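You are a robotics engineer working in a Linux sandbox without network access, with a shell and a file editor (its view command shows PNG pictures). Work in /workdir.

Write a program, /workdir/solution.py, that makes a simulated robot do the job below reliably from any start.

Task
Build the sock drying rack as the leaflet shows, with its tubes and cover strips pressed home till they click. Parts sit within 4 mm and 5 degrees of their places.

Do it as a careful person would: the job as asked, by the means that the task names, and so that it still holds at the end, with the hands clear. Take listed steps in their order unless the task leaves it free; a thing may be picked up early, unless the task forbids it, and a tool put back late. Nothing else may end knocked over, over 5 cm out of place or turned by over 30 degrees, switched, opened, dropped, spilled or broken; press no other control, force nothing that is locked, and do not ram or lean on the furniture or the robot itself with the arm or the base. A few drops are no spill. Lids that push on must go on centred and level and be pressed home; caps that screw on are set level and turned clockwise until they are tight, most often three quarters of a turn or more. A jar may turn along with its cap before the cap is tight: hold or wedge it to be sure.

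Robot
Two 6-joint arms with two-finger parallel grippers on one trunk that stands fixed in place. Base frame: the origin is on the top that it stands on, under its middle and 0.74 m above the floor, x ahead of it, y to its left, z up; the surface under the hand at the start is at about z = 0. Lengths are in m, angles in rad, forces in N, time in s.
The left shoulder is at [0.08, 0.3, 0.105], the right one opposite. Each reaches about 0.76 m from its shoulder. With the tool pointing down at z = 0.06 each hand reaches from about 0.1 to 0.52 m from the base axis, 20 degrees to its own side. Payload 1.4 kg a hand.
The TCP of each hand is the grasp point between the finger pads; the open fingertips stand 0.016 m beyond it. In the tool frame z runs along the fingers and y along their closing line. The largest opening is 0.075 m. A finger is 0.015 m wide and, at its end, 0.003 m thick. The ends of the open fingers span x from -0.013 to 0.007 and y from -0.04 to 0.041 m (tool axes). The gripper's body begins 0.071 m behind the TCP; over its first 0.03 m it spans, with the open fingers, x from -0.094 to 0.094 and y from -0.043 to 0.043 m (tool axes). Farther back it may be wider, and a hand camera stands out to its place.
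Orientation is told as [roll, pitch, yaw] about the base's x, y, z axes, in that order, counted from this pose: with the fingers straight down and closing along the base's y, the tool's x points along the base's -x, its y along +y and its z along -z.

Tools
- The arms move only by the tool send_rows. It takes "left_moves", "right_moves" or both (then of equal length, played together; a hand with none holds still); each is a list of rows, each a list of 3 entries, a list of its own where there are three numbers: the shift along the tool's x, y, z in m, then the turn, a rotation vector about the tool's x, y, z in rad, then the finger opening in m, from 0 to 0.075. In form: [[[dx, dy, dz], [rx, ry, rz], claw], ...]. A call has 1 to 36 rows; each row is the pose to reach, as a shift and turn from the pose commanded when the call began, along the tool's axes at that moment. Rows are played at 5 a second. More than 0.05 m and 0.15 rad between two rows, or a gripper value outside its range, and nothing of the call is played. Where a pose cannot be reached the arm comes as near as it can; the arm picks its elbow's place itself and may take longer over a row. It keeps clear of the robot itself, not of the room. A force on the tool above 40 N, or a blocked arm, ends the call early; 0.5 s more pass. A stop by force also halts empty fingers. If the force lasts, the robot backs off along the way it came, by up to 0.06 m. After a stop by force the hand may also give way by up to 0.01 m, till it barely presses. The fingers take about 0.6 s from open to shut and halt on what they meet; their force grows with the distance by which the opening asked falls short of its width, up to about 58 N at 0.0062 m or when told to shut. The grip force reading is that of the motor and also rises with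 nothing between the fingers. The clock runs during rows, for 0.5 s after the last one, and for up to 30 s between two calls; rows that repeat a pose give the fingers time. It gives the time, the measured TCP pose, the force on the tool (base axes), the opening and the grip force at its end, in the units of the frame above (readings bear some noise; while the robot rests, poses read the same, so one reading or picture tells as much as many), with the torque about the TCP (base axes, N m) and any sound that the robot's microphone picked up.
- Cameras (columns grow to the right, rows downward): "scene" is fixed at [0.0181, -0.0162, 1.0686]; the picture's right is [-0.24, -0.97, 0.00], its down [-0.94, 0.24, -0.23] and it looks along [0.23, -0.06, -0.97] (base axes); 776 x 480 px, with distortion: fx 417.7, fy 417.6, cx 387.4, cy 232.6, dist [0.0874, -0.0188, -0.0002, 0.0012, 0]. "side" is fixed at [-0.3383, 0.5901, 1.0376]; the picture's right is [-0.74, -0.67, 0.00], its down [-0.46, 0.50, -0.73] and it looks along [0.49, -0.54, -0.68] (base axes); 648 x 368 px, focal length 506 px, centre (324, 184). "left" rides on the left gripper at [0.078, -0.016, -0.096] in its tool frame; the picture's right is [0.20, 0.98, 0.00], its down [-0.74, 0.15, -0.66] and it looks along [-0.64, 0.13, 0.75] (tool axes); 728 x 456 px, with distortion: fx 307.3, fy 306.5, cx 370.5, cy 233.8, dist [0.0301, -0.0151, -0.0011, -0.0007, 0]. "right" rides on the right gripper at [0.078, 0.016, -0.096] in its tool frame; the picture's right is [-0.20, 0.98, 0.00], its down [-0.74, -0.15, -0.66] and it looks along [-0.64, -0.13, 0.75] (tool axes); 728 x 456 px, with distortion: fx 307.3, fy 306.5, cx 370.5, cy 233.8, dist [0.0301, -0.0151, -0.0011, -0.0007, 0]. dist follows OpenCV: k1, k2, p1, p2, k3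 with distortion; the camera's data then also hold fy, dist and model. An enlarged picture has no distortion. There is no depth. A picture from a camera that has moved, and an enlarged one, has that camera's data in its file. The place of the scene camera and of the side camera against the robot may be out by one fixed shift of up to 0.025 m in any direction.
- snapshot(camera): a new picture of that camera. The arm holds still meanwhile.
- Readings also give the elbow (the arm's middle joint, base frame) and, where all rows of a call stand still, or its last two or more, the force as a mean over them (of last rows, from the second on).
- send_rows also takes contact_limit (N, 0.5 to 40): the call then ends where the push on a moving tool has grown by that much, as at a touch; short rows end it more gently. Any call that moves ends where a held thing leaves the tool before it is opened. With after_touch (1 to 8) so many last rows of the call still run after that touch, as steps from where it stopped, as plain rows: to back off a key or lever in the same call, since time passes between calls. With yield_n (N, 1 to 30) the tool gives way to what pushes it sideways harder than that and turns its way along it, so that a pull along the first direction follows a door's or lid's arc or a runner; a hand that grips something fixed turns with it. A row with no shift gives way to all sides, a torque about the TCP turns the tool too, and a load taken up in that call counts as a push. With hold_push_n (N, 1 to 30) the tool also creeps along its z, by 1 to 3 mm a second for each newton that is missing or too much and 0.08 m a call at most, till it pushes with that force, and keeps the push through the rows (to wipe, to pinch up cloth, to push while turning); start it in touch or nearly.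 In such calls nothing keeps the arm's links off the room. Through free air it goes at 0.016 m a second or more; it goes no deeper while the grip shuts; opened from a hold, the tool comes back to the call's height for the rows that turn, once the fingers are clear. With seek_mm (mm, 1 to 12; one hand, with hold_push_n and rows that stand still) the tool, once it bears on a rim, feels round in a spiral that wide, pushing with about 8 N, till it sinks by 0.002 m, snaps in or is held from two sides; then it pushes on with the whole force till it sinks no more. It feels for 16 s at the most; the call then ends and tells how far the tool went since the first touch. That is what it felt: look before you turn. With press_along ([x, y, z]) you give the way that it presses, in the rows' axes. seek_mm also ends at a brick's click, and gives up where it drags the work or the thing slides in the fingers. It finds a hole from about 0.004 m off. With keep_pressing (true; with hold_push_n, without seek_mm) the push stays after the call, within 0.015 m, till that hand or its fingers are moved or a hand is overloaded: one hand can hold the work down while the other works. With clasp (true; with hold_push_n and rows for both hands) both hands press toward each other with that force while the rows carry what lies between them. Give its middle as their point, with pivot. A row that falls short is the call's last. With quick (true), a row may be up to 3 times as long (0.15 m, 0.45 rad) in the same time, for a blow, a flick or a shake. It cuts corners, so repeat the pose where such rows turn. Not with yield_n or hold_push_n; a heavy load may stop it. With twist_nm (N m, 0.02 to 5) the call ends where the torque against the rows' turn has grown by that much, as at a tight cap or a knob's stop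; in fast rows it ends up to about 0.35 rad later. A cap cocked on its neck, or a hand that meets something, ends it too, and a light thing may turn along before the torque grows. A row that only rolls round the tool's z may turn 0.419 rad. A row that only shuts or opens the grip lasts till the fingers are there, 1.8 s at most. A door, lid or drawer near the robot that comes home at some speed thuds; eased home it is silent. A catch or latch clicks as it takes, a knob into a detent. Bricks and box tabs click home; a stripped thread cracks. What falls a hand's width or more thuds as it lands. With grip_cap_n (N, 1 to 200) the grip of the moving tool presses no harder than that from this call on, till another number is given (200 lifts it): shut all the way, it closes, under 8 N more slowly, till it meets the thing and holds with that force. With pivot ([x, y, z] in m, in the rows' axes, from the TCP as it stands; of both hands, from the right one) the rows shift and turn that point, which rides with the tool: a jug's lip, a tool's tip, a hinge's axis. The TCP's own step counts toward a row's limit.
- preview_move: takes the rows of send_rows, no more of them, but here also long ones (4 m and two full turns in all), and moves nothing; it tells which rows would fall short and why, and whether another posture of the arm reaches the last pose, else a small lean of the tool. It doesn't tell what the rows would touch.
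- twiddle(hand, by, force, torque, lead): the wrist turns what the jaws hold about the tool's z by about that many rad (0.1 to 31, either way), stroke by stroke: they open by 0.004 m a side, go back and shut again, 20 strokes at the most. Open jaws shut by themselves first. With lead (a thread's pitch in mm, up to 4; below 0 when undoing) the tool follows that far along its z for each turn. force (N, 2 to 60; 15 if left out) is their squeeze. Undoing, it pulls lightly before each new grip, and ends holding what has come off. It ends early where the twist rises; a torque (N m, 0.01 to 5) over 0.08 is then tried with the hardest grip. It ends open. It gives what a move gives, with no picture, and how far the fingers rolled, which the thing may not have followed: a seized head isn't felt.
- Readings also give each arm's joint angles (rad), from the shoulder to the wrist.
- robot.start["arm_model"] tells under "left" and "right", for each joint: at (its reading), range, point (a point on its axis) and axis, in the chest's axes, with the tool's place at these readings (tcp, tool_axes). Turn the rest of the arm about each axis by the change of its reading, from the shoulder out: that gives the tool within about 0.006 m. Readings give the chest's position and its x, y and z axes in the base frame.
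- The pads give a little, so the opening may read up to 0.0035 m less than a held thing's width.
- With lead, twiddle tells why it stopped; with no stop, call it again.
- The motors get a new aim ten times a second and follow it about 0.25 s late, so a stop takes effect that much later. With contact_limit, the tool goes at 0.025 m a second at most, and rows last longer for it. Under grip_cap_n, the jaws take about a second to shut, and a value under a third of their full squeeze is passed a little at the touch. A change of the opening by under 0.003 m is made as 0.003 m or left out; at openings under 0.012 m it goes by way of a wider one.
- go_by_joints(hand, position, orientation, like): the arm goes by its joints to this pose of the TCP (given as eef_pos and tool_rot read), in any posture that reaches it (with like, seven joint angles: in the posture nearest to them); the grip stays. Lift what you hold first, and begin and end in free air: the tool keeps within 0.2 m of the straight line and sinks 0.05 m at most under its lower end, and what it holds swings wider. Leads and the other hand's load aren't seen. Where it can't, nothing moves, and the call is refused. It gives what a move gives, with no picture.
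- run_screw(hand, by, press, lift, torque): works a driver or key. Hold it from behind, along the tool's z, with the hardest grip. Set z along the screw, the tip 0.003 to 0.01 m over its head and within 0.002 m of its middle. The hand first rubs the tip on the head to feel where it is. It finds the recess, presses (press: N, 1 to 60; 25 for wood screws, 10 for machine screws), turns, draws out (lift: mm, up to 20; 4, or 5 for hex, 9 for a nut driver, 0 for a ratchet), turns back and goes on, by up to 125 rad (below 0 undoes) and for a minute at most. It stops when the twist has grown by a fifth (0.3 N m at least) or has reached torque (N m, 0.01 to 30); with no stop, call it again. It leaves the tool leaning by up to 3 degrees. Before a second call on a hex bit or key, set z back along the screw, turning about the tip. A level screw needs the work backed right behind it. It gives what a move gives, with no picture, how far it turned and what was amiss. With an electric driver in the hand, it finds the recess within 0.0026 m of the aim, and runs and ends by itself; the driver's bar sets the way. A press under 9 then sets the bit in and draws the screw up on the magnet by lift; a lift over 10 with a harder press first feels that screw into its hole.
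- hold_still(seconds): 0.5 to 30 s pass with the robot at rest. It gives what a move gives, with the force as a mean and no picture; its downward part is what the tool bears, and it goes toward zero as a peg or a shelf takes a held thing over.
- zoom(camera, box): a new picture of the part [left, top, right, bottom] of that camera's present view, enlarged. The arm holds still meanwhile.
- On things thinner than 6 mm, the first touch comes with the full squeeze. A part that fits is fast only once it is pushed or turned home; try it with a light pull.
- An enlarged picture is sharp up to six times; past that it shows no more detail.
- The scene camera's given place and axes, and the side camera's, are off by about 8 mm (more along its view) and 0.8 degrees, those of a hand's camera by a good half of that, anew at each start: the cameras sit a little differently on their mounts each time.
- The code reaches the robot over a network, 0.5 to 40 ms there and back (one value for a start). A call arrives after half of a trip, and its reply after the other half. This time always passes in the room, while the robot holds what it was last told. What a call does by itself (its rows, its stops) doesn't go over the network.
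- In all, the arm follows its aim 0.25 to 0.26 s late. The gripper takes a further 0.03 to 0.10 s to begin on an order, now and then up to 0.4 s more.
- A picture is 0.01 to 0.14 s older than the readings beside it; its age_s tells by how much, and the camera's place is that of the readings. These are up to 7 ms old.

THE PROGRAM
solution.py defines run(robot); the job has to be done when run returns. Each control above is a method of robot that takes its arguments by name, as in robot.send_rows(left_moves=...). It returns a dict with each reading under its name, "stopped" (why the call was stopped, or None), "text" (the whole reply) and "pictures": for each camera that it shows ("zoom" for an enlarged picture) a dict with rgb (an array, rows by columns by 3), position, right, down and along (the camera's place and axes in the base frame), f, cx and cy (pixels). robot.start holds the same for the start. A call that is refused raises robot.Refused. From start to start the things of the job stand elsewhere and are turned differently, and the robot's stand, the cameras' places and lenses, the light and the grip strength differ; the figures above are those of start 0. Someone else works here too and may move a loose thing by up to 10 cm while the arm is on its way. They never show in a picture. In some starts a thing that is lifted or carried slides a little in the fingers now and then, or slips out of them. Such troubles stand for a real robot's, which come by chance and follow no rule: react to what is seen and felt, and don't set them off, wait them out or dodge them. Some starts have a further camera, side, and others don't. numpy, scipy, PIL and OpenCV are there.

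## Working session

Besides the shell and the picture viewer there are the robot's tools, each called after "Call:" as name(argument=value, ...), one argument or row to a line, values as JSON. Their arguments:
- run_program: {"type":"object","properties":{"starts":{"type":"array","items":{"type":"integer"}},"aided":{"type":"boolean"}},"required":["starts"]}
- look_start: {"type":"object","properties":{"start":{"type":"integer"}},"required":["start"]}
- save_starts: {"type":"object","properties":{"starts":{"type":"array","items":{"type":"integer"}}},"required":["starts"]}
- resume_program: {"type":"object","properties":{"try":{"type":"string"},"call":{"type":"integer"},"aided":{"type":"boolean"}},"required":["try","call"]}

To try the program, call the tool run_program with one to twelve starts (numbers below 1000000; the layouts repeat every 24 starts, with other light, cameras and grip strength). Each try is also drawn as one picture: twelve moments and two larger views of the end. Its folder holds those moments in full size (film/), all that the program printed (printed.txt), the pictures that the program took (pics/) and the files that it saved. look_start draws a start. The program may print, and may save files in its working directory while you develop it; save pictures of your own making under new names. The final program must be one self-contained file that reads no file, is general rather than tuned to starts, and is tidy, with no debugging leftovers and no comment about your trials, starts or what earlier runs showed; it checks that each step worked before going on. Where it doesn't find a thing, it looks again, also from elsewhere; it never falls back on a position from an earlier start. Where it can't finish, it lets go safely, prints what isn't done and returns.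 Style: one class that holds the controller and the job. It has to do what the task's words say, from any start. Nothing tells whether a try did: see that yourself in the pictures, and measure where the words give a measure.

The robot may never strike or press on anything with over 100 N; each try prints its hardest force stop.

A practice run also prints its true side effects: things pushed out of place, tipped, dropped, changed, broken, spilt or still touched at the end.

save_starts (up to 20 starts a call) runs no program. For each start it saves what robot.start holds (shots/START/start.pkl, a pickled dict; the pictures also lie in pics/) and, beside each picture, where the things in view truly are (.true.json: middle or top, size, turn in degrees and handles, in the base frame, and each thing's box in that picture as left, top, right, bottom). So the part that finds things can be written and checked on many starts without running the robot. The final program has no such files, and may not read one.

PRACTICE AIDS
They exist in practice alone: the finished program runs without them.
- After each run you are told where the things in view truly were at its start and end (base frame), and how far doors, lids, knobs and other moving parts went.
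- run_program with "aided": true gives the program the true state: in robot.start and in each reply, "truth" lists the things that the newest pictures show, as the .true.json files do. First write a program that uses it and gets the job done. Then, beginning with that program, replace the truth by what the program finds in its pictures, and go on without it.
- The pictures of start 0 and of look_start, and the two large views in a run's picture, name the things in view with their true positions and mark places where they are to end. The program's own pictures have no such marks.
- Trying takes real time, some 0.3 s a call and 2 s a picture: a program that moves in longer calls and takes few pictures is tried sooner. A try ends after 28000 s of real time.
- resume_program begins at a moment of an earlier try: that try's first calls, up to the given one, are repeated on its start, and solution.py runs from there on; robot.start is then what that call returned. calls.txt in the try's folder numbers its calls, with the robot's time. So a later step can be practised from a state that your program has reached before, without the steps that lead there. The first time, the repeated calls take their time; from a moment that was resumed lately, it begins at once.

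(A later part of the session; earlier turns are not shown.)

```bash
cd /workdir; cat src/main.py | head -560
```

```text
# ---------------------------------------------------------------- the job

BAR_PATTERNS = {"base": (GREY, 0.01, 0.28, 0.21), "rail": (TEAL, 0.03, 0.215, 0.022),
                "strip": (YELLOW, 0.008, 0.215, 0.02), "rest": (WHITE, 0.024, 0.262, 0.009, NOTCHES),
                "holder": (WOOD, 0.022, 0.23, 0.062), "rod": (WHITE, 0.01, 0.262, 0.009),
                "tube": (GREY, 0.008, 0.16, 0.014)}
LYING = {"rod": [shifted(0.007 * UP)], "tube": [shifted((-TUBE_LENGTH / 2, 0, TUBE_R)) @ turned(1, np.pi / 2)],
         "rail": [np.eye(4)] + [shifted((0, s * 0.026, 0.015)) @ turned(0, s * 1.69) for s in (-1, 1)],
         "strip": [np.eye(4)]}
FIXTURES = "holder", "rest"
PARKING_YAWS = (2.3, 1.1, 0.0)
SHAKE = FRICTION * (1, 1, -1, 1, 1, 1)
PRESS_SPOTS = {"tube": [(0, 0, TUBE_LENGTH)], "strip": [(x, 0, STRIP_TOP) for x in (0, -0.08, 0.08, 0)]}
MOST_STEPS, MOST_FAILURES = 70, 8  # in all, and with one part
DETOUR = 4  # the cost of laying a part down to take it anew
SURVEYING = (-1.7, -0.7, 0.7, 0.7, -0.7, -1.9), (1.7, 1.0, 2.4, 1.45, 0.7, 1.9)  # ranges of postures
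WATCHING = (-2.2, -0.8, 0.6, -0.3, -1.25, -1.95), (2.2, 1.2, 2.6, 1.48, 1.25, 1.95)
WIDEST_TURN = 2.0  # rad within one call, whose rotation vectors must stay well under half a turn


def play_of(thing, shift, turn):
    """How a resting thing may differ from where it is believed to be, given its looseness sideways."""
    if thing.astray and not thing.parent:
        return spread(2 * shift, 3 * turn)
    if thing.kind == "tube":
        return spread((shift / 2, shift / 2, 0.3), (1, 1, 0.01))
    if thing.kind == "rod":
        return spread((2 * shift, shift, 0.3), (0.01, 0.1, turn))
    if thing.parent:
        return spread((shift, shift, 0.3), (0.3, 0.1, turn))
    return spread((shift, shift, 0.05), (0.02, 0.02, turn))


def restore(things, poses):
    for thing, (local, parent) in zip(things, poses):
        thing.local, thing.parent = local, parent


def misplacement(part, pose):
    """How far a part's mating ends are from where they would be in a pose."""
    ends = HANDLING[part.kind].ends
    return apply(where(part), ends) - apply(pose, ends)


class RackBuilder:
    """Looks at the kit, calibrates the arms on it and puts the parts in one after the other."""

    def __init__(self, robot):
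        self.robot = robot
        self.troubles = RuntimeError, ValueError, robot.Refused
        self.rng = np.random.default_rng(0)
        self.arms = [make_arm(hand, robot.start) for hand in ARM_FOOT]
        self.scene = make_thing("scene", camera_pose(robot.start["pictures"]["scene"]), play=spread((8, 8, 20), 0.8))
        for camera in [self.scene] + [arm.camera for arm in self.arms]:
            camera.table = table_colour(robot.start["pictures"][camera.kind])
            camera.view = make_view(robot.start["pictures"][camera.kind], camera)
        self.body, self.room = make_thing("body", np.eye(4)), make_thing("room", np.eye(4))
        self.kit = make_kit()
        self.base = self.kit[0]
        self.seats = make_seats(self.base)
        self.things = []  # all whose place is known
        self.part, self.seat = self.base, None  # the part in work, and where it is going
        self.prepared = False

    # ------------------------------------------------------------ moving

    def hear(self, reply):
        for arm in self.arms:
            if arm.hand + "_eef_pos" in reply:
                read_arm(arm, reply)
        self.part.clicks += len(re.findall(r"heard.*(snap|click)", reply["text"]))
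        return reply

    def play(self, arm, postures, opening=None):
        """Sends the arm through the postures, one a row where the steps are short enough."""
        arm.opening = arm.opening if opening is None else opening
        if headroom(np.array(postures)).min() < -0.2:
            raise RuntimeError("a pose is out of reach")
        arm.watching = False
        postures = [arm.command, *np.clip(postures, Q_LOW, Q_HIGH)]
        path = np.array(sum(map(paced, postures, postures[1:]), []))
        while len(path):
            moves = twist(inv(link_frames(arm.command)[6]) @ link_frames(path[:36])[:, 6])
            moves = moves[np.maximum.accumulate(np.linalg.norm(moves[:, 3:], axis=1)) < WIDEST_TURN]
            rows = [[move[:3].tolist(), move[3:].tolist(), float(arm.opening)] for move in moves]
            reply = self.hear(self.robot.send_rows(**{arm.hand + "_moves": rows}))
            short = re.search(r"out of reach.*?row (\d+).*", reply["text"])
            if reply["stopped"] or short:
                arm.command = arm.q if reply["stopped"] else path[max(int(short[1]) - 2, 0)]
                arm.in_step = False
                self.get_in_step(arm)
                raise RuntimeError(reply["stopped"] or short[0])
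            arm.command, path = path[len(rows) - 1], path[len(rows):]
            if arm.load and not arm.opening and not self.grips(arm, arm.load):
                raise RuntimeError(f"the {arm.load.kind} has slipped out of the fingers")
        return reply

    def get_in_step(self, arm):
        """Rows count from the commanded pose, which is uncertain after a stop; this sets it anew."""
        if not arm.in_step:
            T = shifted(ARM_FOOT[arm.hand]) @ link_frames(arm.q)[6]
            turn = Rotation.from_matrix((T @ TOOL_DOWN)[:3, :3]).as_euler("xyz")
            with contextlib.suppress(self.robot.Refused):
                reply = self.robot.go_by_joints(hand=arm.hand, position=T[:3, 3].tolist(), orientation=turn.tolist(),
                                                like=arm.readings)
                arm.command, arm.in_step = arm.q, True
                self.hear(reply)

    def shake(self, arm, q, size):
        """Shakes the joints out of their friction, ever less."""
        swings = [q + SHAKE * swing * (-1) ** i for i, swing in enumerate(np.linspace(size, 0.7, 8))]
        self.play(arm, paced(arm.command, q) + list(np.repeat(swings, 2, axis=0)) + [q])

    def settle(self, arm, q, tries=1):
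        """Brings the free arm to rest at q, and allows from then on for what it stays off its aim."""
        for _ in range(tries):
            self.shake(arm, q, 1.6)
            arm.command = q + 0.6 * np.clip(arm.q - q, -FRICTION, FRICTION)
            miss = twist(inv(link_frames(q)[6]) @ link_frames(arm.q)[6])
            if np.linalg.norm(miss / spread(1.5, 0.6)) < 1:
                break

    def glide(self, arm, T, step=0.012, within=np.inf):
        """Moves the tool straight to T, each joint's aim leading by its friction."""
        here = where(arm.tool)
        move = twist(inv(here) @ T)
        count = 2 + int(max(np.linalg.norm(move[:3]) / step, np.linalg.norm(move[3:]) / 0.06))
        path = easy_posture(arm, here @ untwist(np.outer(np.linspace(0, 1, count + 1)[1:], move)))
        lead = FRICTION * np.tanh(np.diff([arm.q, *path], axis=0) * count / 0.004)
        reply = self.play(arm, list(path + lead) + [path[-1] + lead[-1]])
        for _ in range(3):
            if np.linalg.norm((where(arm.tool) - T)[:3, 3]) > within:
                reply = self.play(arm, [arm.command + 0.8 * (path[-1] - arm.q)] * 2)
        return reply

    def other(self, arm):
        return self.arms[arm is self.arms[0]]

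    def obstacles(self, arm, but=None):
        things = [thing for thing in self.things if thing not in (arm.load, but)]
        return surroundings([self.body, self.room] + things, self.other(arm))

    def space_for(self, arm):
        """A function that gives the arm's clearance in any postures, with what it holds now."""
        obstacles = self.obstacles(arm)
        load = arm.load and load_beads(arm.load.kind, self.grasp_of(arm))
        gap = arm.gap if arm.load else arm.opening
        return lambda q: np.min([clearance(arm, q, gap, load, obstacles), guard_clearance(arm, q) - 0.01,
                                 (outreach(q) - 0.02) / 2], 0)

    def travel(self, arm, goal):
        """Goes to a posture by a way that keeps clear of everything."""
        self.get_in_step(arm)
        route = headroom(goal) > 0 and find_route(arm.q, goal, self.space_for(arm), self.rng)
        if not route:
            raise RuntimeError("there is no free way for the arm")
        route[0] = arm.command
        self.play(arm, sum((paced(a, b, 0.03 if arm.load else 0.04) for a, b in zip(route, route[1:])), []) + [goal] * 2)

    def park(self, arm, yaw=PARKING_YAWS[0]):
        """Swings the arm aside; with a part in the hand, it waits over the place where it took that."""
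        goal = arm.lifted if arm.load else np.array([yaw * np.sign(ARM_FOOT[arm.hand][1]), 0.15, 0.95, 1.4, 0, 0])
        if span(arm.command, goal) > 0.01:
            self.travel(arm, goal)

    def park_both(self, yaw=PARKING_YAWS[0]):
        first, second = sorted(self.arms, key=lambda arm: not arm.watching)
        with contextlib.suppress(RuntimeError):
            self.park(first, yaw)
        self.park(second, yaw)
        self.park(first, yaw)

    def rise(self, arm, height):
        """Takes the hand straight up toward a height, as far as it reaches."""
        poses = shifted(np.linspace(0, max(height - where(arm.tool)[2, 3], 0) * UP, 20)) @ where(arm.tool)
        reached = np.minimum.accumulate(headroom(easy_posture(arm, poses))) > -0.05
        self.glide(arm, poses[max(reached.sum() - 1, 0)], 0.015)

    # ------------------------------------------------------------ looking

    def snapshot(self, camera):
        camera.view = make_view(self.hear(self.robot.snapshot(camera=camera.kind))["pictures"][camera.kind], camera)
        return camera.view

    def close_up(self, camera, things, margin=0.015):
        """An enlarged view of some things."""
        size = camera.view.size
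        pixels = np.clip(project(camera.view, extent(things, margin))[0], 0, size)
        half = np.clip((np.ptp(pixels, axis=0) / size).max(), 1 / 6, 1) * size / 2
        middle = np.clip((pixels.min(0) + pixels.max(0)) / 2, half, size - half)
        box = np.clip([middle - half, middle + half], 0, size).ravel().tolist()
        return make_view(self.hear(self.robot.zoom(camera=camera.kind, box=box))["pictures"]["zoom"], camera)

    def limbs(self):
        return [self.body] + [thing for arm in self.arms for thing in [*arm.links.values(), *arm.fingers]]

    def occluders(self):
        return self.things + self.limbs()

    def of_kind(self, *kinds):
        return [thing for thing in self.things if thing.kind in kinds]

    def group_of(self, carrier):
        """A thing with all that it carries."""
        return [thing for thing in self.kit if carrier in lineage(thing)]

    def lose(self, thing):
        """Forgets where a thing is."""
        group = self.group_of(thing)
        self.things = [other for other in self.things if other not in group]
        put(thing, where(thing), None, None)
        thing.seat, thing.clicks, thing.astray = None, 0, thing.kind in LYING

    def guesses(self, thing, view):
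        """Yields places where a thing may be. One that went astray may have fallen over, or onto the rack."""
        colour, height, *bars = BAR_PATTERNS[thing.kind]
        if thing.astray:
            yield from filter(None, self.free_seats(thing.kind) + [thing.origin])
        former = heading_of(thing.local)
        for level in (0, RAIL_LEVEL + RAIL_TOP)[:1 + thing.astray]:
            for x, y, heading in match_bars(view, self.limbs(), colour, level + height, *bars):
                place = shifted((x, y, level)) @ turned(2, heading + np.pi * np.round((former - heading) / np.pi))
                if not level or covers(self.base, (x, y, 0)):
                    yield from (make_thing("seat", place @ pose) for pose in (LYING[thing.kind] if thing.astray else [np.eye(4)]))

    def try_out(self, thing, camera, free):
        """Fits a thing to a close-up of its guessed place; tells how well that bears it out, and gives the view."""
        group = self.group_of(thing)
        view = self.close_up(camera, group, 0.035)
        if thing.kind != "tube":
            wide = thing.kind in ("base", "holder")
            align([view], group, thing, self.occluders(), 3, x=33, y=30 if wide else 9, yaw=15 if wide else 5)
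        fit = fit_edges([view], group, free, self.occluders() + group, 12)
        share, count = support(fit, group)
        vague = not thing.astray and camera not in free and np.diag(covariance_of(fit, thing))[:2].max() > 1e-6
        beads = HANDLING.get(thing.kind, HANDLING["spot"]).beads
        core = apply(where(thing), beads[:, :3])
        if thing.astray:
            thing.local = shifted(max(0, *(beads[:, 3] - core[:, 2])) * UP) @ thing.local
        known = np.isfinite(cast(self.of_kind(thing.kind), where(camera)[:3, 3], core)[0]).mean() > 0.6
        return 0 if count < 40 or vague or known else share, view

    def locate(self, thing, camera):
        """Looks for a thing with a camera, and returns the close-up that shows it."""
        group, results = self.group_of(thing), []
        free = group + [camera] * (not self.things)
        unfitted = [(part.local, part.parent) for part in free]
        for place in self.guesses(thing, camera.view):
            self.set_down(thing, place)
            for part in group:
                part.play = play_of(part, 3, 1.5) if part is thing else play_of(part, 0.5, 0.3)
            share, view = self.try_out(thing, camera, free)
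            results.append((share, view, thing.seat, [(part.local, part.parent) for part in free]))
            restore(free, unfitted)
            if share > 0.8 and not thing.astray:
                break
        _, view, thing.seat, poses = max(results + [(0.62, None, None, unfitted)], key=lambda result: result[0])
        restore(free, poses)
        self.things += group * bool(view)
        return view

    def missing(self):
        return [thing for thing in self.kit if thing.parent is None and thing not in self.things]

    def survey(self):
        """Looks from above for all things whose place is unknown, with the arms out of the way in one way after
        the other. The first time, this also corrects the scene camera's pose."""
        for yaw in PARKING_YAWS:
            if not self.missing():
                break
            self.park_both(yaw)
            self.snapshot(self.scene)
            views = [view for thing in self.missing() for view in [self.locate(thing, self.scene)] if view]
            if self.of_kind("base") and not self.of_kind("leaflet"):
                fit_edges(views, self.things, self.things + [self.scene], self.occluders(), 12)
                self.things.append(make_thing("leaflet", leaflet_pose(self.scene.view, where(self.base)[:3, 3])))

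    def search(self, thing):
        """Looks for a thing with the hands' cameras, around where it was last known to be."""
        for arm in [arm for arm in self.arms if not arm.load] * 2:
            spots = np.clip(self.rng.normal(where(thing)[:3, 3], 0.15, (12, 3)), (0.15, -0.6, 0), (0.6, 0.6, 0))
< truncated lines 284-307 >
...se(thing)
        self.survey()
        needed = [self.base] + [lineage(part)[-1] for part in self.unfinished() if part.kind == self.unfinished()[0].kind]
        for thing in self.missing():
            if thing in needed:
                self.search(thing)
        for part in self.kit:
            if part.seat and not self.is_fixed(part) and np.abs(misplacement(part, where(part.seat))).max() > 0.003:
                part.seat = None
                part.failures += 1

    def is_fixed(self, part):
        """Whether a part has clicked in or bears others."""
        later = list(itertools.dropwhile(part.kind.__ne__, self.seats))[1:]
        return bool(part.seat) and (part.clicks > 0 or any(other.seat for other in self.of_kind(*later)))

    def gone(self, fit, things):
        """Whether the things should show in a fit's pictures but do so in none."""
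        shares = [share for share, count in (support(fit, things, view.camera) for view in fit.views) if count > 20]
        return bool(shares) and max(shares) < 0.5

    def look(self, arm, loose=(), subject=None, sliding=None):
        """Fits the tool, its load and the loose things to the hand's picture, and to close-ups of some things
        from above and from the other hand if that is watching."""
        arms = [arm] + [other for other in self.arms if other.watching]
        views = [self.snapshot(arm.camera)]
        if subject:
            views += [self.close_up(camera, subject) for camera in [self.scene] + [other.camera for other in arms[1:]]]
        for looking in arms:
            known = min(len(looking.sightings), 5)
            looking.tool.play = spread((12, 7, 5, 4, 3, 2)[known], (3.5, 2, 1.2, 0.9, 0.7, 0.5)[known])
        marks = self.things if len(arm.sightings) > 2 or subject else self.of_kind("base", "rail", "strip")
        free, occluders = [looking.tool for looking in arms] + list(loose), self.occluders()
        if arm.load:
            arm.grip.local = arm.held_at
            free.append(arm.grip)
        believed = [thing.local for thing in free]
        fit = fit_edges(views, marks, free, occluders, 9 if len(arm.sightings) > 3 else 14)
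        if sliding and self.has_slid(views, arm, sliding):
            for thing, local in zip(free, believed):
                thing.local = thing.local if thing is sliding else local
            arm.held_at = arm.grip.local
            fit = fit_edges(views, marks, free, occluders)
        for looking in arms:
            self.learn(looking, fit)
        return fit

    def has_slid(self, views, arm, thing):
        """Searches farther than a fit reaches, for a part that has slid in the fingers or on the table."""
        part, across = (arm.load, {"z": 12, "pitch": 15}) if arm.load else (thing, {"y": 12, "yaw": 5})
        return any([align(views, [part], thing, self.occluders(), 1, **limits) for limits in (across, {"x": 40})])

    def learn(self, arm, fit):
        """Improves the arm's calibration by where a fit has shown its tool to be."""
        share, count = support(fit, [thing for thing in self.things if thing is not arm.load], arm.camera)
        covariance = covariance_of(fit, arm.tool)
        if share > 0.65 and count > 40 and np.all(np.diag(covariance) < (0.4 * arm.tool.play) ** 2):
            arm.sightings.append((arm.q, where(arm.tool), covariance))
            arm.errors = fit_arm_errors(arm.hand, arm.sightings)
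        reckoned = true_frames(arm.hand, arm.errors, arm.q)[6]
        arm.bias = inv(reckoned) @ where(arm.tool) if share > 0.5 else np.eye(4)
        arm.tool.local = reckoned @ arm.bias

    def viewpoints(self, arm, ranges, points, least, distance):
        """Free postures in which the hand's camera sees at least so many of the points within that distance."""
        q = self.rng.uniform(*ranges, (30000, 6))
        eyes = true_frames(arm.hand, arm.errors, q)[:, 6] @ arm.camera.local
        x, y, z = np.moveaxis((points - eyes[:, None, :3, 3]) @ eyes[:, :3, :3], -1, 0)
        seen = (np.abs(x) < z) & (y > -0.62 * z) & (y < 0.5 * np.abs(x) - 0.15 * z) & (x * x + y * y + z * z < distance ** 2)
        q = np.vstack([q[(seen.sum(1) >= least) & (eyes[:, 2, 3] > 0.15)][:800], arm.q])
        apart = distance_to(self.obstacles(arm), *arm_beads(arm, q, arm.opening))
        return q[:-1][((apart > (0.045 if arm.sightings else 0.06)) & (self.space_for(arm)(q) > 0.02))[:-1]]

    def post_watcher(self, arm, seat):
        """Brings the other hand to where its camera sees the held part and its seat from the side."""
        watcher, beads = self.other(arm), HANDLING[arm.load.kind].beads[:, :3]
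        points = np.vstack([apply(where(thing), beads) for thing in (arm.load, seat)])
        points = points[points[:, 2] < points[:, 2].min() + 0.13]
        watcher.opening = 0.075
        for least in (len(points), len(points) // 2, len(points) // 4):
            q = self.viewpoints(watcher, WATCHING, points, least, 0.8)
            if len(q) > 5:
                break
        eyes = (true_frames(watcher.hand, watcher.errors, q)[:, 6] @ watcher.camera.local)[:, :3, 3]
        sight = eyes - points.mean(0)
        merit = (0.1 + np.abs(unit(sight) @ where(arm.tool)[:3, 1])) / (0.4 + np.linalg.norm(sight, axis=1))
        best = np.argsort(-merit)[:50]
        screens = [thing for thing in self.things if thing is not arm.load] + [*arm.links.values(), *arm.fingers]
        shown = [np.mean(cast(screens, eye, points)[0] > np.linalg.norm(points - eye, axis=1) - 0.02) for eye in eyes[best]]
        for i in best[np.argsort(-merit[best] * np.square(shown))[:3]]:
            with contextlib.suppress(RuntimeError):
                self.travel(watcher, q[i])
                watcher.watching = True
                break

    def calibrate(self, arm):
        """Learns where the camera sits on the hand, then the arm's errors from views of the kit."""
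        fit_edges([arm.camera.view], arm.fingers, [arm.camera], arm.fingers, 12)
        marks = [apply(where(self.base), (x, y, SOCKET_TOP)) for x, y in SOCKETS]
        marks += [apply(where(bar), (x, 0, 0.02)) for bar in self.of_kind("rail", "strip") for x in (-0.07, 0.07)]
        for least, distance in ((5, 0.5), (4, 0.55), (3, 0.6), (3, 0.7)):
            choices = self.viewpoints(arm, SURVEYING, np.array(marks), least, distance)
            if len(choices) > 25:
                break
        for _ in range(min(10, len(choices))):
            novelty = np.min([span(choices, q) for q, _, _ in arm.sightings] or [-span(choices, choices.mean(0))], 0)
            self.travel(arm, choices[novelty.argmax()])
            choices = np.delete(choices, novelty.argmax(), 0)
            self.look(arm)
            if len(arm.sightings) == 5:
                break
        self.park(arm)

    # ------------------------------------------------------------ choosing

    def visits(self, arm, part, pose, grasps, seating=False):
        """Costs and turns of the best visits by each grasp; after a failure, chance has a say in the choice."""
        costs, turns = best_visits(arm, part.kind, pose, grasps, self.obstacles(arm, part), seating)
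        return costs + self.rng.uniform(0, 2 * part.failures, len(costs)), turns

    def efforts(self, part, place):
        """What it costs each arm, by each grasp, to take a part where it is or to put it into a seat."""
        grasps = HANDLING[part.kind].grasps
        return np.array([self.visits(arm, part, where(place), grasps, place is not part)[0] for arm in self.arms])

    def best_turn(self, arm, part, pose, grasp, seating=False):
        cost, turn = self.visits(arm, part, pose, grasp[None], seating)
        if np.isinf(cost[0]):
            raise RuntimeError("the place is out of reach")
        return turn[0]

    def free_seats(self, kind):
        return [seat for seat in self.seats[kind] if not any(part.seat is seat for part in self.kit)]

    def bare_spots(self, part):
        """Some places on the bare table where a part can be laid down; what rolls is not, unless it has fallen."""
        if part.kind in ("tube", "rod") and not part.astray:
            return []
        poses = shifted(self.rng.uniform((0.12, -0.6, 0), (0.48, 0.6, 0), (800, 3)))
        lying = self.rng.choice(LYING[part.kind][:None if part.astray else 1], len(poses))
        poses = poses @ turned(2, self.rng.uniform(0, np.pi, len(poses))) @ lying
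        beads = load_beads(part.kind, inv(poses))
        obstacles = obstacles_of([self.body] + [thing for thing in self.things if thing is not part])
        free = distance_to(obstacles, beads[..., :3], beads[..., 3]) > 0.03
        poses = poses[free & is_bare(self.scene.view, beads).all(1)]
        return [make_thing("seat", pose) for pose in poses[:12 + 6 * part.failures]]

    def choose(self, kind):
        """The next part of a kind to move: with which arm, by which grasp, and where to.
        If no grasp suits both its place and its seat, it is first laid down somewhere handier."""
        how, seats = HANDLING[kind], self.free_seats(kind)
        parts = [part for part in self.of_kind(kind) if not part.seat]
        take = np.array([self.efforts(part, part) for part in parts]) + how.awkward
        give = np.array([self.efforts(parts[0], seat) for seat in seats])
        direct = np.minimum((take[:, None] + give).min((2, 3)), 1e3)
        cramped = [min(np.linalg.norm(where(seat)[:2, 3] - foot[:2]) for foot in ARM_FOOT.values()) for seat in seats]
        urgency = direct + 10 * ramp(np.array(cramped), 0.25, 0.05)  # what will hem an arm in comes last
        urgency -= 100 * np.array([[part.astray] for part in parts])
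        i, j = min(zip(*linear_sum_assignment(direct)), key=lambda pair: urgency[pair])
        options = [(take[i] + give[j], seats[j])]
        for spot in self.bare_spots(parts[i]) if direct[i, j] > 2 * DETOUR else ():
            via = self.efforts(parts[i], spot)
            options.append((take[i] + via + (via + give[j] + how.awkward).min() + DETOUR, spot))
        costs, seat = min(options, key=lambda option: option[0].min())
        side, grasp = np.unravel_index(costs.argmin(), costs.shape)
        return self.arms[side], parts[i], how.grasps[grasp], seat

    def destination(self, arm):
        """Where a part goes that is still held after a mishap: the oftener it failed, the sooner back down."""
        part = arm.load
        seats, spares = self.free_seats(part.kind), [part.origin] + self.bare_spots(part)
        costs = [self.visits(arm, part, where(seat), self.grasp_of(arm)[None], True)[0][0]
                 + (seat in spares) * 20 * (1.7 - arm.failures) for seat in seats + spares]
        return (seats + spares)[np.argmin(costs)]

    # ------------------------------------------------------------ handling parts

    def grasp_of(self, arm):
        return inv(where(arm.load)) @ where(arm.tool)

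    def grips(self, arm, part):
        return -0.004 < arm.gap - HANDLING[part.kind].width < 0.003

    def take_hold(self, arm, part, grasp):
        """Notes that the part rides on the grip, a frame at the TCP whose x runs along the part."""
        x, _, z = np.ptp(HANDLING[part.kind].ends, axis=0) @ grasp[:3, :3]
        arm.load, arm.failures = part, 0
        arm.held_at = arm.grip.local = turned(1, np.arctan2(-z, x))
        put(part, where(arm.tool) @ inv(grasp), arm.grip, None)

    def set_down(self, part, seat):
        """Notes that the part rests in a place."""
        put(part, where(seat), seat.parent and lineage(seat)[-1], play_of(part, 2, 1) + spread((0, 0, 2), (0, 1, 0)))
        part.seat = seat if seat in self.seats.get(part.kind, ()) else None

    def pick(self, arm, part, grasp):
        turn = self.best_turn(arm, part, where(part), grasp)
        arm.opening = HANDLING[part.kind].opening
        ready = easy_posture(arm, stations(part.kind, where(part) @ turn @ grasp)[0])
        self.travel(arm, ready)
        self.settle(arm, ready)
        part.play, expected = play_of(part, 2, 1), where(part)
        fit = self.look(arm, [part], [part], None if part.parent or part.kind == "tube" else part)
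        if self.gone(fit, [part]) or np.abs(misplacement(part, expected)).max() > 0.01:
            raise RuntimeError(f"the {part.kind} is no longer where it was")
        self.glide(arm, where(part) @ turn @ grasp, within=0.002)
        miss = twist(inv(where(part) @ turn @ grasp) @ where(arm.tool))
        self.play(arm, [arm.q] * 3, 0)
        part.origin = make_thing("seat", part.local, part.parent)
        if not self.grips(arm, part):
            self.lose(part)
            raise RuntimeError(f"the fingers missed the {part.kind}")
        self.take_hold(arm, part, grasp @ untwist(miss * (1, 0, 1, 0, 1, 0)))
        above = stations(part.kind, where(arm.tool))[3]
        arm.lifted = easy_posture(arm, above)
        self.glide(arm, above)

    def look_at_work(self, arm, seat, sliding=None):
        """Looks at the part in work together with its seat and what bears that."""
        bearers = lineage(seat)[1:]
        around = self.group_of(bearers[-1]) if bearers else []
        for thing in bearers:
            thing.local = thing.seat.local if thing.seat else levelled(thing.local)
            thing.play = play_of(thing, 0.3, 0.2) if thing.parent else play_of(thing, 1.5, 0.7)
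        loose = bearers + [self.part] * (arm.load is None and not self.part.clicks)
        fit = self.look(arm, loose, around + [self.part], sliding)
        if self.gone(fit, around) or self.gone(fit, [self.part]):
            raise RuntimeError(f"the {self.part.kind} or its seat is not where it should be")

    def line_up(self, arm, seat, turn):
        """Brings the held part to hover exactly over its seat."""
        part = arm.load
        self.look_at_work(arm, seat, arm.grip)
        for attempt in range(6):
            hover = shifted((HANDLING[part.kind].depth + HOVER) * UP) @ where(seat) @ turn
            self.settle(arm, posture(arm, hover @ self.grasp_of(arm)))
            self.look_at_work(arm, seat, arm.grip)
            off = np.linalg.norm(misplacement(part, where(seat) @ turn)[:, :2], axis=1).max()
            if off < (0.0008 if part.kind == "strip" else 0.0012) + 0.0001 * attempt or not seat.parent:
                break

    def press(self, arm, T, point, force):
        q = posture(arm, T)
        slant = SLANTS[press_costs(arm, q[None]).argmin()]
        aim = np.clip(q + press_offset(arm, q, point, force, slant), Q_LOW, Q_HIGH)
        return self.play(arm, paced(arm.command, aim, 0.008) + [aim] * 2)

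    def press_home(self, arm, part, T, point):
        """Presses ever harder till the part clicks, then eases off."""
        for force in PRESSES:
            if not part.clicks and (arm.load is None or self.grips(arm, part)):
                with contextlib.suppress(RuntimeError):
                    self.press(arm, T, point, force)
        self.play(arm, paced(arm.command, posture(arm, T), 0.015))
```

```bash
cd /workdir; sed -n 280,312p src/main.py; echo ......; sed -n 560,733p src/main.py
```

```text
    def search(self, thing):
        """Looks for a thing with the hands' cameras, around where it was last known to be."""
        for arm in [arm for arm in self.arms if not arm.load] * 2:
            spots = np.clip(self.rng.normal(where(thing)[:3, 3], 0.15, (12, 3)), (0.15, -0.6, 0), (0.6, 0.6, 0))
            postures = self.viewpoints(arm, WATCHING, spots, 6, 0.9)
            if len(postures):
                self.park(self.other(arm))
                self.travel(arm, postures[link_frames(postures)[:, 6, 2, 3].argmax()])
                self.look(arm)
                if self.locate(thing, arm.camera):
                    return self.park(arm)
        raise RuntimeError(f"a {thing.kind} is nowhere to be seen")

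    def inspect(self):
        """Checks from above that all things are where they are believed to be, and finds those that are not."""
        self.park_both()
        self.base.local, self.base.play = levelled(self.base.local), play_of(self.base, 0.01, 0.01)
        glance = fit_edges([self.snapshot(self.scene)], self.things, [self.base], self.occluders(), 2)
        for carrier in [thing for thing in self.kit if thing.parent is None and thing in self.things]:
            group = [thing for thing in self.group_of(carrier) if thing.kind not in FIXTURES]
            if carrier is self.base or any(self.gone(glance, [thing]) for thing in group):
                free = [thing for thing in group if not self.is_fixed(thing)]
                for thing in free:
                    thing.play = play_of(thing, 2, 1) if thing is carrier else play_of(thing, 1, 0.5)
                fit = fit_edges([self.close_up(self.scene, group)], group, free, self.occluders())
                for thing in free:
                    if thing in self.things and self.gone(fit, self.group_of(thing)):
                        self.lose(thing)
        self.survey()
        needed = [self.base] + [lineage(part)[-1] for part in self.unfinished() if part.kind == self.unfinished()[0].kind]
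        for thing in self.missing():
            if thing in needed:
                self.search(thing)
......
        self.play(arm, paced(arm.command, posture(arm, T), 0.015))

    def insert(self, arm, seat, turn):
        """Lowers the lined-up part, with a wiggle if it catches on a rim, and tells whether it went in."""
        part, depth = arm.load, HANDLING[arm.load.kind].depth
        T = where(seat) @ turn @ self.grasp_of(arm)
        rest = max(depth - 0.01, 0)
        entered = shifted(rest * UP) @ T

        def height():
            return misplacement(part, where(seat) @ turn)[:, 2].max()

        self.glide(arm, entered, 0.006)
        if height() > rest + 0.004:
            self.shake(arm, posture(arm, entered), 1.3)
            self.press(arm, entered, entered[:3, 3], 6)
            if height() > rest + 0.006:
                return False
        self.glide(arm, T, 0.006)
        self.press(arm, T, T[:3, 3], 6)
        if not part.clicks:
            self.look_at_work(arm, seat)
        return part.clicks or (height() < (0.014 if part.kind == "tube" else 0.003 + 0.15 * depth)
                               and np.abs(misplacement(part, where(seat) @ turn)[:, :2]).max() < 0.005)

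    def release(self, arm, seat):
        """Lets go of the held part in a seat and takes the hand away."""
        part = arm.load
        self.play(arm, paced(arm.command, arm.q, 0.015))
        self.play(arm, [arm.q] * 2, HANDLING[part.kind].opening)
        self.set_down(part, seat)
        arm.load = None
        self.glide(arm, stations(part.kind, where(arm.tool))[0])

    def place(self, arm, seat):
        part = arm.load
        turn = self.best_turn(arm, part, where(seat), self.grasp_of(arm), True)
        self.travel(arm, easy_posture(arm, stations(part.kind, where(seat) @ turn @ self.grasp_of(arm))[3]))
        self.post_watcher(arm, seat)
        for _ in range(3):
            self.line_up(arm, seat, turn)
            if self.insert(arm, seat, turn):
                break
            self.glide(arm, shifted((HANDLING[part.kind].depth + 0.01) * UP) @ where(arm.tool))
        else:
            raise RuntimeError(f"the {part.kind} does not go in")
        if seat in self.seats["tube"]:
            self.press_home(arm, part, where(seat) @ turn @ self.grasp_of(arm), where(seat)[:3, 3])
        self.release(arm, seat)
        if not part.clicks:
            self.look_at_work(arm, seat)
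        if seat in self.seats["rail"]:
            cover = self.seats["strip"][self.seats["rail"].index(seat)]
            put(cover, where(part) @ shifted(RAIL_TOP * UP), part, None)

    def press_with_fingertips(self, part):
        """Presses on a seated part, at one spot after the other, till it clicks."""
        how = HANDLING["spot"]
        for spot in PRESS_SPOTS[part.kind]:
            point = apply(where(part), spot)
            visits = [best_visits(arm, "spot", shifted(point), how.grasps, self.obstacles(arm, part), True)
                      for arm in self.arms]
            costs = np.array([cost + how.awkward for cost, _ in visits])
            if part.clicks or np.isinf(costs.min()):
                continue
            costs += self.rng.uniform(0, part.failures, costs.shape)
            side, grasp = np.unravel_index(costs.argmin(), costs.shape)
            arm, touch = self.arms[side], visits[side][1][grasp] @ how.grasps[grasp]
            self.park(self.other(arm))
            arm.opening = 0
            self.travel(arm, easy_posture(arm, stations("spot", shifted(point) @ touch)[3]))
            self.look_at_work(arm, part.seat)
            point = apply(where(part), spot)
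            _, T, hover, above = stations("spot", shifted(point) @ touch)
            self.settle(arm, posture(arm, hover), 3)
            self.glide(arm, T, 0.006)
            self.press_home(arm, part, T, point)
            self.glide(arm, above)
        if not part.clicks:
            raise RuntimeError(f"the {part.kind} does not click")

    # ------------------------------------------------------------ the whole job

    def recover(self, arm):
        """After a mishap: finds out whether the hand still holds its part, and takes it out of the work."""
        part = arm.load
        arm.failures += 1
        if part and part.clicks:
            self.release(arm, self.seat)
        elif part:
            self.hear(self.robot.hold_still(seconds=1))
            if not self.grips(arm, part):
                arm.load = None
                self.lose(part)
        if self.space_for(arm)(arm.q[None])[0] < 0.03:
            self.play(arm, [arm.q] * 2, None if arm.load else min(arm.gap + 0.015, max(arm.opening, 0.042)))
            self.rise(arm, where(arm.tool)[2, 3] + 0.05)

    def unfinished(self):
        """The parts that are not home yet, in the leaflet's order."""
        return [part for kind in self.seats for part in self.kit
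                if part.kind == kind and not (part.seat and (part.clicks or kind not in PRESS_SPOTS))]

    def advance(self):
        """Takes the next step."""
        kind = self.unfinished()[0].kind
        waiting = [part for part in self.unfinished() if part.kind == kind and part.seat]
        loaded = [arm for arm in self.arms if arm.load]
        if loaded:
            self.seat = self.destination(loaded[0])
            self.place(loaded[0], self.seat)
        elif waiting:
            self.part = waiting[0]
            self.press_with_fingertips(self.part)
        else:
            arm, self.part, grasp, self.seat = self.choose(kind)
            self.pick(arm, self.part, grasp)
            self.place(arm, self.seat)

    def prepare(self):
        """Finds the kit and calibrates the arms on it."""
        for arm in self.arms:
            self.rise(arm, 0.3)
        self.survey()
        if self.base in self.missing():
            raise RuntimeError("the base is nowhere to be seen")
        for arm in self.arms:
            self.calibrate(arm)
        self.body.local = shifted(np.mean([arm.errors[12:15] for arm in self.arms], 0))
        self.prepared = True

    def assemble(self):
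        for _ in range(MOST_STEPS):
            try:
                if not self.prepared:
                    self.prepare()
                self.inspect()
                if not self.unfinished():
                    return
                self.advance()
            except self.troubles as trouble:
                print(trouble)
                self.part.failures += 1
                for arm in self.arms:
                    with contextlib.suppress(*self.troubles):
                        self.recover(arm)
                if self.part.failures >= MOST_FAILURES:
                    return

    def put_back(self, arm):
        """Sets the held part down where it was taken from, or on the bare table."""
        for seat in [arm.load.origin] + self.bare_spots(arm.load):
            with contextlib.suppress(*self.troubles):
                if arm.load:
                    grasp = self.grasp_of(arm)
                    T = where(seat) @ self.best_turn(arm, arm.load, where(seat), grasp, True) @ grasp
                    self.travel(arm, easy_posture(arm, stations(arm.load.kind, T)[3]))
                    self.settle(arm, posture(arm, stations(arm.load.kind, T)[2]), 3)
                    self.glide(arm, T, 0.006)
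                    self.release(arm, seat)

    def build(self):
        self.assemble()
        for arm in self.arms:
            if arm.load:
                self.put_back(arm)
        with contextlib.suppress(*self.troubles):
            self.park_both()
        if self.unfinished():
            print("Not done:", ", ".join(part.kind for part in self.unfinished()))


def run(robot):
    RackBuilder(robot).build()
```

```bash
cd /workdir; cat src/vision.py
```

```text
# ---------------------------------------------------------------- seeing

def ramp(x, low, high):
    return np.clip((x - low) / (high - low), 0, 1)


def table_colour(picture):
    """The colour that the wooden top has in this camera."""
    pixels = picture["rgb"][::4, ::4].reshape(-1, 3) + 1.0
    red, warm = np.log(pixels[:, 0] / pixels[:, 1]), np.log(pixels[:, 1] / pixels[:, 2])
    wooden = (red > 0.12) & (red < 0.48) & (warm > 0.2) & (warm < 0.65)
    pixels = pixels[wooden] if wooden.sum() > 50 else pixels
    return np.median(pixels[pixels[:, 1] >= np.percentile(pixels[:, 1], 40)], 0)


def likeness(rgb, colour):
    """How much pixels, given relative to the table's colour, look like a material (0 to 1)."""
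    log = np.log(np.maximum(rgb, 1e-3))
    green, warm, light = log[..., 1] - log[..., 0], log[..., 1] - log[..., 2], log[..., 1]
    if colour == TEAL:
        return ramp(green + 0.5 * warm, 0.16, 0.34) * ramp(green, 0.15, 0.25)
    if colour == YELLOW:
        return ramp(warm + 0.4 * light, 0.18, 0.36) * ramp(warm, 0.05, 0.15) * ramp(green, -0.4, -0.3)
    if colour == WHITE:
        lit = ramp(light - 1.5 * warm, 0.25, 0.55) * ramp(warm, 0.02, -0.08)
        return np.maximum(lit, 0.5 * ramp(green - warm, 0.2, 0.35) * ramp(light, -0.6, -0.3)) * ramp(green, 0.45, 0.35)
    if colour == WOOD:
        return ramp(light + 3 * green, -0.4, -0.7) * ramp(green, 0.05, -0.03) * ramp(green, -0.55, -0.4)
    if colour == DARK:
        return ramp(light, -0.3, -0.55) * ramp(green, 0.5, 0.35)
    if colour == GREY:
        return ramp(green - warm, 0.22, 0.4) * ramp(light, 0.35, 0.15)
    return 1 - np.maximum(likeness(rgb, TEAL), likeness(rgb, YELLOW))


def make_view(picture, camera):
    """A picture, prepared for fitting, with the camera (a thing) that took it."""
    rgb = cv2.GaussianBlur(picture["rgb"].astype(np.float32), (0, 0), 0.8)
    return SimpleNamespace(camera=camera, rgb=(rgb + 8) / (np.float32(camera.table) + 8),
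                           size=np.array(rgb.shape[1::-1]), centre=np.array([picture["cx"], picture["cy"]]),
                           focal=np.array([picture["f"], picture.get("fy", picture["f"])]),
                           lens=np.asarray(picture.get("dist", np.zeros(5)), float))


def project(view, points):
    """Pixels and depths of world points."""
    local = apply(inv(where(view.camera)), points)
    depth = local[..., 2]
    x, y = np.moveaxis(local[..., :2], -1, 0) / np.maximum(depth, 1e-3)
    k1, k2, p1, p2, k3 = view.lens
    r2 = np.minimum(x * x + y * y, 2.5)
    gain = 1 + r2 * (k1 + r2 * (k2 + r2 * k3)) + 2 * np.clip(p1 * y + p2 * x, -0.01, 0.01)
    return np.stack([x * gain + p2 * r2, y * gain + p1 * r2], -1) * view.focal + view.centre, depth


def in_picture(view, pixels, depth):
    return (depth > 0.02) & np.all((pixels > 3) & (pixels < view.size - 4), axis=-1)


def colours_at(view, pixels):
    return cv2.remap(view.rgb, pixels.astype(np.float32), None, cv2.INTER_LINEAR, borderMode=cv2.BORDER_REPLICATE)


def cast(things, eye, targets):
    """Distance to, and colour of, what the rays from the eye through the targets meet first."""
    rays = unit(targets - eye)
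    reach, colour = np.full(len(rays), np.inf), np.full(len(rays), UNSEEN)
    for thing in things:
        T = where(thing)
        local_eye, local_rays = apply(inv(T), eye), rays @ T[:3, :3]
        for solid in thing.shape.solids:
            way = solid.centre - local_eye
            outside = way @ way - solid.radius ** 2
            near = np.flatnonzero(local_rays @ way > (np.sqrt(outside) if outside > 0 else -np.inf))
            if len(near):
                slope = local_rays[near] @ solid.planes[:, :3].T
                slope[np.abs(slope) < 1e-9] = 1e-9
                cut = -(solid.planes @ np.r_[local_eye, 1]) / slope
                entry, leave = np.where(slope < 0, cut, -np.inf).max(1), np.where(slope > 0, cut, np.inf).min(1)
                first = (entry > 0) & (entry < leave) & (entry < reach[near])
                reach[near[first]], colour[near[first]] = entry[first], solid.colour
    return reach, colour


def keep_samples(group, which):
    for name in ("points", "tangents", "across", "colours", "outline"):
        setattr(group, name, getattr(group, name)[which])
    return group


def edges_in_picture(view, thing):
    """The group of a thing's edge samples that fall into a view, in the thing's frame."""
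    rows = thing.shape.edges
    points, tangents, radii = rows[:, :3], rows[:, 3:6], rows[:, 6:7]
    eye = apply(inv(where(thing)), where(view.camera)[:3, 3])
    across = unit(np.cross(tangents, points - eye))
    toward = np.cross(tangents, across)
    lean = np.clip(np.abs(radii) / np.maximum(np.sum((eye - points) * toward, 1, keepdims=True), 1e-6), 0, 1)
    points = points + radii * np.sqrt(1 - lean ** 2) * across + np.abs(radii) * lean * toward
    group = SimpleNamespace(view=view, thing=thing, points=points, tangents=tangents, across=across,
                            colours=rows[:, 7].astype(int), outline=np.zeros(len(rows), bool))
    return keep_samples(group, in_picture(view, *project(view, apply(where(thing), points))))


def visible_edges(view, things, occluders):
    """Groups of edge samples that nothing hides; `outline` marks those that border another colour."""
    eye = where(view.camera)[:3, 3]
    groups = [g for g in (edges_in_picture(view, thing) for thing in things) if len(g.points)]
    if not groups:
        return []
    targets = []
    for g in groups:
        T = where(g.thing)
        gap = np.maximum(0.0008, 1.5 * np.linalg.norm(apply(T, g.points) - eye, axis=1) / view.focal[0])[:, None]
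        targets.append(np.stack([apply(T, g.points + k * gap * g.across) for k in (0, -1, 1)], 1))
    cuts = np.cumsum([len(t) for t in targets])[:-1]
    hits = [np.split(column.reshape(-1, 3), cuts) for column in cast(occluders, eye, np.vstack(targets).reshape(-1, 3))]
    for g, target, reach, colour in zip(groups, targets, *hits):
        ahead = np.linalg.norm(target[:, :1] - eye, axis=2) - reach
        own = colour[:, 1:] == g.colours[:, None]
        hidden = (ahead[:, 0] > 0.0015) | np.any(~own & (ahead[:, 1:] > 0.004), axis=1)
        g.outline = own[:, 0] != own[:, 1]
        g.across = np.where(own[:, :1], g.across, -g.across)
        keep_samples(g, ~hidden & own.any(1))
    return [g for g in groups if len(g.points)]


def locate_samples(g):
    """Projects a group's samples; their normals point out of the thing."""
    g.world = apply(where(g.thing), g.points)
    steps = apply(where(g.thing), g.points + 1e-4 * np.array([g.tangents, g.across]))
    g.pixels, depth = project(g.view, g.world)
    g.depth = np.maximum(depth, 0.01)
    tangent, outward = project(g.view, steps)[0] - g.pixels
    normals = unit(tangent)[:, ::-1] * [1, -1]
    g.normals = normals * np.where(np.sum(normals * outward, 1) < 0, -1, 1)[:, None]
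    g.noise = np.hypot(0.4, 0.00015 * g.view.focal[0] / g.depth)


def sample_slopes(g, free):
    """Pixels by which each sample moves along its normal per small motion of each free thing."""
    camera = where(g.view.camera)
    local = apply(inv(camera), g.world)
    slope = np.c_[g.normals, -np.sum(g.normals * local[:, :2], 1) / g.depth]
    slope = slope * (g.view.focal[0] / g.depth)[:, None] @ camera[:3, :3].T
    J = np.zeros((len(local), 6 * len(free)))
    seen, seeing = lineage(g.thing), lineage(g.view.camera)
    for i, thing in enumerate(free):
        sign = (thing in seen) - (thing in seeing)
        if sign:
            T = where(thing)
            J[:, 6 * i:6 * i + 6] = sign * np.c_[slope @ T[:3, :3], np.cross(g.world - T[:3, 3], slope) @ T[:3, :3]]
    return J


def match_samples(g, reach):
    """Finds each sample's edge in the picture, within `reach` pixels along its normal."""
    step = np.maximum(reach / 11, 0.7)[:, None]
    offsets = np.arange(-14, 15) * step
    rgb = colours_at(g.view, g.pixels[:, None] + offsets[..., None] * g.normals[:, None])
    change = np.linalg.norm(rgb[:, 2:] - rgb[:, :-2], axis=2)
    before, peak, after = change[:, 1:-3], change[:, 2:-2], change[:, 3:-1]
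    contrast = peak / (0.3 + rgb[:, 3:-3].mean(2))
    like = np.ones(offsets.shape)
    for colour in np.unique(g.colours):
        like[g.colours == colour] = likeness(rgb[g.colours == colour], colour)
    inner, outer = like[:, :-6], like[:, 6:]
    distinct = (g.colours != STEEL)[:, None]
    fitting = np.where(g.outline[:, None], inner * (1 - 0.9 * distinct * outer), np.maximum(inner, outer))
    offsets = offsets[:, 3:-3]
    score = fitting * contrast / (contrast + 0.08) * (contrast > 0.035) * (peak >= before) * (peak > after)
    score *= np.exp(-0.7 * (offsets / reach[:, None]) ** 2) * (np.abs(offsets) <= reach[:, None])
    best = np.arange(len(score)), score.argmax(1)
    bend = np.minimum(before[best] - 2 * peak[best] + after[best], -1e-6)
    g.miss = offsets[best] + np.clip(0.5 * (before[best] - after[best]) / bend, -0.5, 0.5) * step[:, 0]
    g.found = score[best] > 0.12


def fit_edges(views, things, free, occluders, rounds=9):
    """Moves the free things, within their play, till the edges of `things` match the views."""
    priors = np.array([thing.local for thing in free])
    play = np.concatenate([thing.play for thing in free])
    for k, share in enumerate(np.r_[np.geomspace(2.5, 0.1, rounds - 2), 0, 0]):
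        if k % 3 == 0 or k == rounds - 2:
            groups = [g for view in views for g in visible_edges(view, things, occluders)]
        rows = [np.zeros((0, len(play) + 1))]
        for g in groups:
            locate_samples(g)
            J = sample_slopes(g, free)
            doubt = np.minimum(share * np.linalg.norm(J * play, axis=1), 90)
            match_samples(g, np.maximum(doubt, 6 * g.noise))
            close = doubt * g.depth / g.view.focal[0] < 0.002
            noise = np.hypot(g.noise, doubt / 6) * np.where(g.outline, 1, 1.5)
            rows.append((np.c_[J, g.miss] / noise[:, None])[g.found & (g.outline | close)])
        rows = np.vstack(rows)
        J, miss = rows[:, :-1], rows[:, -1]
        drift = twist(inv(priors) @ np.array([thing.local for thing in free])).ravel()
        step = np.zeros(len(play))
        for _ in range(5):
            weight = 0.2 / (1 + ((miss - J @ step) / 2.5) ** 2) ** 2
            information = (J.T * weight) @ J + np.diag(play ** -2.0)
            step = np.linalg.solve(information, J.T @ (weight * miss) - drift / play ** 2)
        for thing, motion in zip(free, step.reshape(-1, 6)):
            thing.local = thing.local @ untwist(motion)
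    return SimpleNamespace(views=views, groups=groups, free=free, covariance=inv(information))


def support(fit, things, camera=None):
    """The share of the things' outline, or of all their edges, that the pictures bear out, and the outline's samples."""
    groups = [g for g in fit.groups if g.thing in things and (camera is None or camera is g.view.camera)]
    found, outline = np.hstack([np.zeros((2, 0), bool)] + [(g.found, g.outline) for g in groups])
    return max(hits.sum() / max(len(hits), 1) for hits in (found, found[outline])), outline.sum()


def covariance_of(fit, thing):
    i = 6 * fit.free.index(thing)
    return fit.covariance[i:i + 6, i:i + 6]


def depths_at(view, things, cell=4):
    """A function that gives the depth of the nearest of the things at and around any pixels."""
    pixels = np.float32(np.mgrid[:view.size[0]:cell, :view.size[1]:cell].T + cell / 2)
    rays = cv2.undistortPoints(((pixels - view.centre) / view.focal).reshape(-1, 1, 2), np.eye(3), view.lens)
    rays, camera = np.c_[rays[:, 0], np.ones(len(rays))], where(view.camera)
    depth = cast(things, camera[:3, 3], apply(camera, rays))[0] / np.linalg.norm(rays, axis=1)
    depth = cv2.erode(np.minimum(depth, 9).reshape(pixels.shape[:2]), np.ones((3, 3))).T
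    return lambda at: depth[tuple(np.moveaxis(np.clip(at, 0, view.size - 1).astype(int) // cell, -1, 0))]


def align(views, things, mover, occluders, step, x=0, y=0, z=0, pitch=0, yaw=0):
    """Gives `mover` that motion, out to so many millimetres and degrees, which lays the most of the things'
    outline on borders of their colour. Tells whether any was clearly better than none."""
    steps = spread(step, 0.6 * step)
    counts = np.round(spread((x, y, z), (0, pitch, yaw)) / steps)
    grid = np.stack(np.meshgrid(*[np.arange(-count, count + 1) for count in counts]), -1).reshape(-1, 6) * steps
    moves = where(mover) @ untwist(grid) @ inv(where(mover))
    lengthwise = not counts[1:].any()
    score = -2.5 * grid.any(1) - np.linalg.norm(grid / spread(20, 10), axis=1)
    for view in views:
        ahead = depths_at(view, [thing for thing in occluders if thing not in things])
        for g in (keep_samples(g, g.outline | lengthwise) for g in visible_edges(view, things, things) if g.outline.any()):
            sides = apply(where(g.thing), np.vstack([g.points + side * steps[0] * g.across for side in (-0.8, 0.8)]))
            pixels, depth = project(view, sides @ moves[:, :3, :3].transpose(0, 2, 1) + moves[:, None, :3, 3])
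            shown = in_picture(view, pixels, depth) & (depth < ahead(pixels) + 0.004)
            inner, outer = np.split(colours_at(view, pixels), 2, axis=1)
            contrast = np.sum((inner - outer) ** 2, 2) / (0.3 + (inner + outer).mean(2) / 2) ** 2
            like = np.maximum(likeness(inner, g.colours[0]), likeness(outer, g.colours[0]) * ~g.outline)
            evidence = like * contrast / (contrast + 0.02) - np.where(g.outline, 0.25, 0.1)
            idle = lengthwise & (np.abs(g.tangents @ (inv(where(g.thing)) @ where(mover))[:3, 0]) > 0.99)
            score += evidence * shown[:, :len(g.points)] @ np.where(idle, 0.2, 1)
    mover.local = mover.local @ untwist(grid[score.argmax()])
    return grid[score.argmax()].any()


UNKNOWN = 0.3  # the likeness that a hidden spot is taken to have
MAP_STEP = 0.0025
MAP_X, MAP_Y = np.arange(-0.12, 0.8, MAP_STEP), np.arange(-1.05, 1.05, MAP_STEP)


def top_map(view, height, screens=()):
    """The picture as seen from straight above on a level plane, and which cells it shows past the screens."""
    x, y = np.meshgrid(MAP_X, MAP_Y, indexing="ij")
    pixels, depth = project(view, np.stack([x, y, np.full_like(x, height)], -1))
    return colours_at(view, pixels), in_picture(view, pixels, depth) & (depths_at(view, screens)(pixels) > depth + 0.1)


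def table_like(rgb):
    return (np.abs(np.diff(np.log(rgb), axis=2)).max(2) < 0.14) & (rgb[..., 1] > 0.4)


def is_bare(view, points):
    """Whether the table shows, with nothing on it, around each of the points."""
    rgb, covered = top_map(view, 0)
    bare = cv2.erode(np.uint8(covered & table_like(rgb)), np.ones((13, 13), np.uint8))
    return bare[np.searchsorted(MAP_X, points[..., 0]), np.searchsorted(MAP_Y, points[..., 1])] > 0


def match_bars(view, screens, colour, height, length, width, rows=(0,)):
    """Yields the likeliest places (x, y, heading) for parallel bars of one colour lying level."""
    rgb, covered = top_map(view, height, screens)
    wood = np.float32(covered & table_like(rgb))
    light = cv2.blur(wood * rgb[..., 1] + 0.02, (71, 71)) / cv2.blur(wood + 0.02, (71, 71))
    like = np.float32((likeness(rgb / light[..., None], colour) - UNKNOWN) * covered)
    half = int(np.hypot(length / 2, width / 2 + max(rows)) / MAP_STEP) + 6
    dx, dy = np.mgrid[-half:half + 1, -half:half + 1] * MAP_STEP
    best, headings = np.full(like.shape, -1, np.float32), np.zeros(like.shape)
    for heading in np.radians(np.arange(0, 180, 3.0)):
        u, v = dx * np.cos(heading) + dy * np.sin(heading), dy * np.cos(heading) - dx * np.sin(heading)
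        beside = np.min([np.abs(v - row) for row in rows], 0) - width / 2
        beyond = np.abs(u) - length / 2
        out = np.maximum(beside, beyond)
        inside = ramp(out, 0.001, -0.001)
        border = ramp(out, 0.001, 0.004) * (out < 0.012) * np.where(beside < 0, 4, 1)
        score = cv2.filter2D(like, -1, np.float32(inside / inside.sum() - border / border.sum()),
                             borderType=cv2.BORDER_CONSTANT)
        headings[score > best] = heading
        best = np.maximum(best, score)
    for _ in range(12):
        i, j = np.unravel_index(best.argmax(), best.shape)
        if best[i, j] < 0.22:
            break
        yield MAP_X[i], MAP_Y[j], headings[i, j]
        dx, dy, heading = MAP_X[:, None] - MAP_X[i], MAP_Y - MAP_Y[j], headings[i, j]
        best[(np.abs(dx * np.cos(heading) + dy * np.sin(heading)) < 0.7 * length)
             & (np.abs(dy * np.cos(heading) - dx * np.sin(heading)) < 0.8 * width + 0.006)] = -1


def leaflet_pose(view, base_centre):
    """Where the leaflet stands behind the base: a wide pale patch with bare wood in front of it and beside it."""
    rgb, covered = top_map(view, 0.01)
    pale = np.float32(np.where(covered, np.maximum(likeness(rgb, GREY), likeness(rgb, WHITE)), 0.5))
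    behind, beside = np.mgrid[-24:25, -100:101] * MAP_STEP
    inside = (behind >= 0) & (np.abs(beside) < 0.215)
    around = (behind > -0.025) & ~inside
    score = cv2.filter2D(pale, -1, np.float32(inside / inside.sum() - around / around.sum()))
    score[(MAP_X[:, None] < base_centre[0] + 0.1) | (np.abs(MAP_Y - base_centre[1]) > 0.3)] = -1
    i, j = np.unravel_index(score.argmax(), score.shape)
    return shifted((MAP_X[i] - 0.015, MAP_Y[j], 0)) @ turned(2, -np.pi / 2)
```

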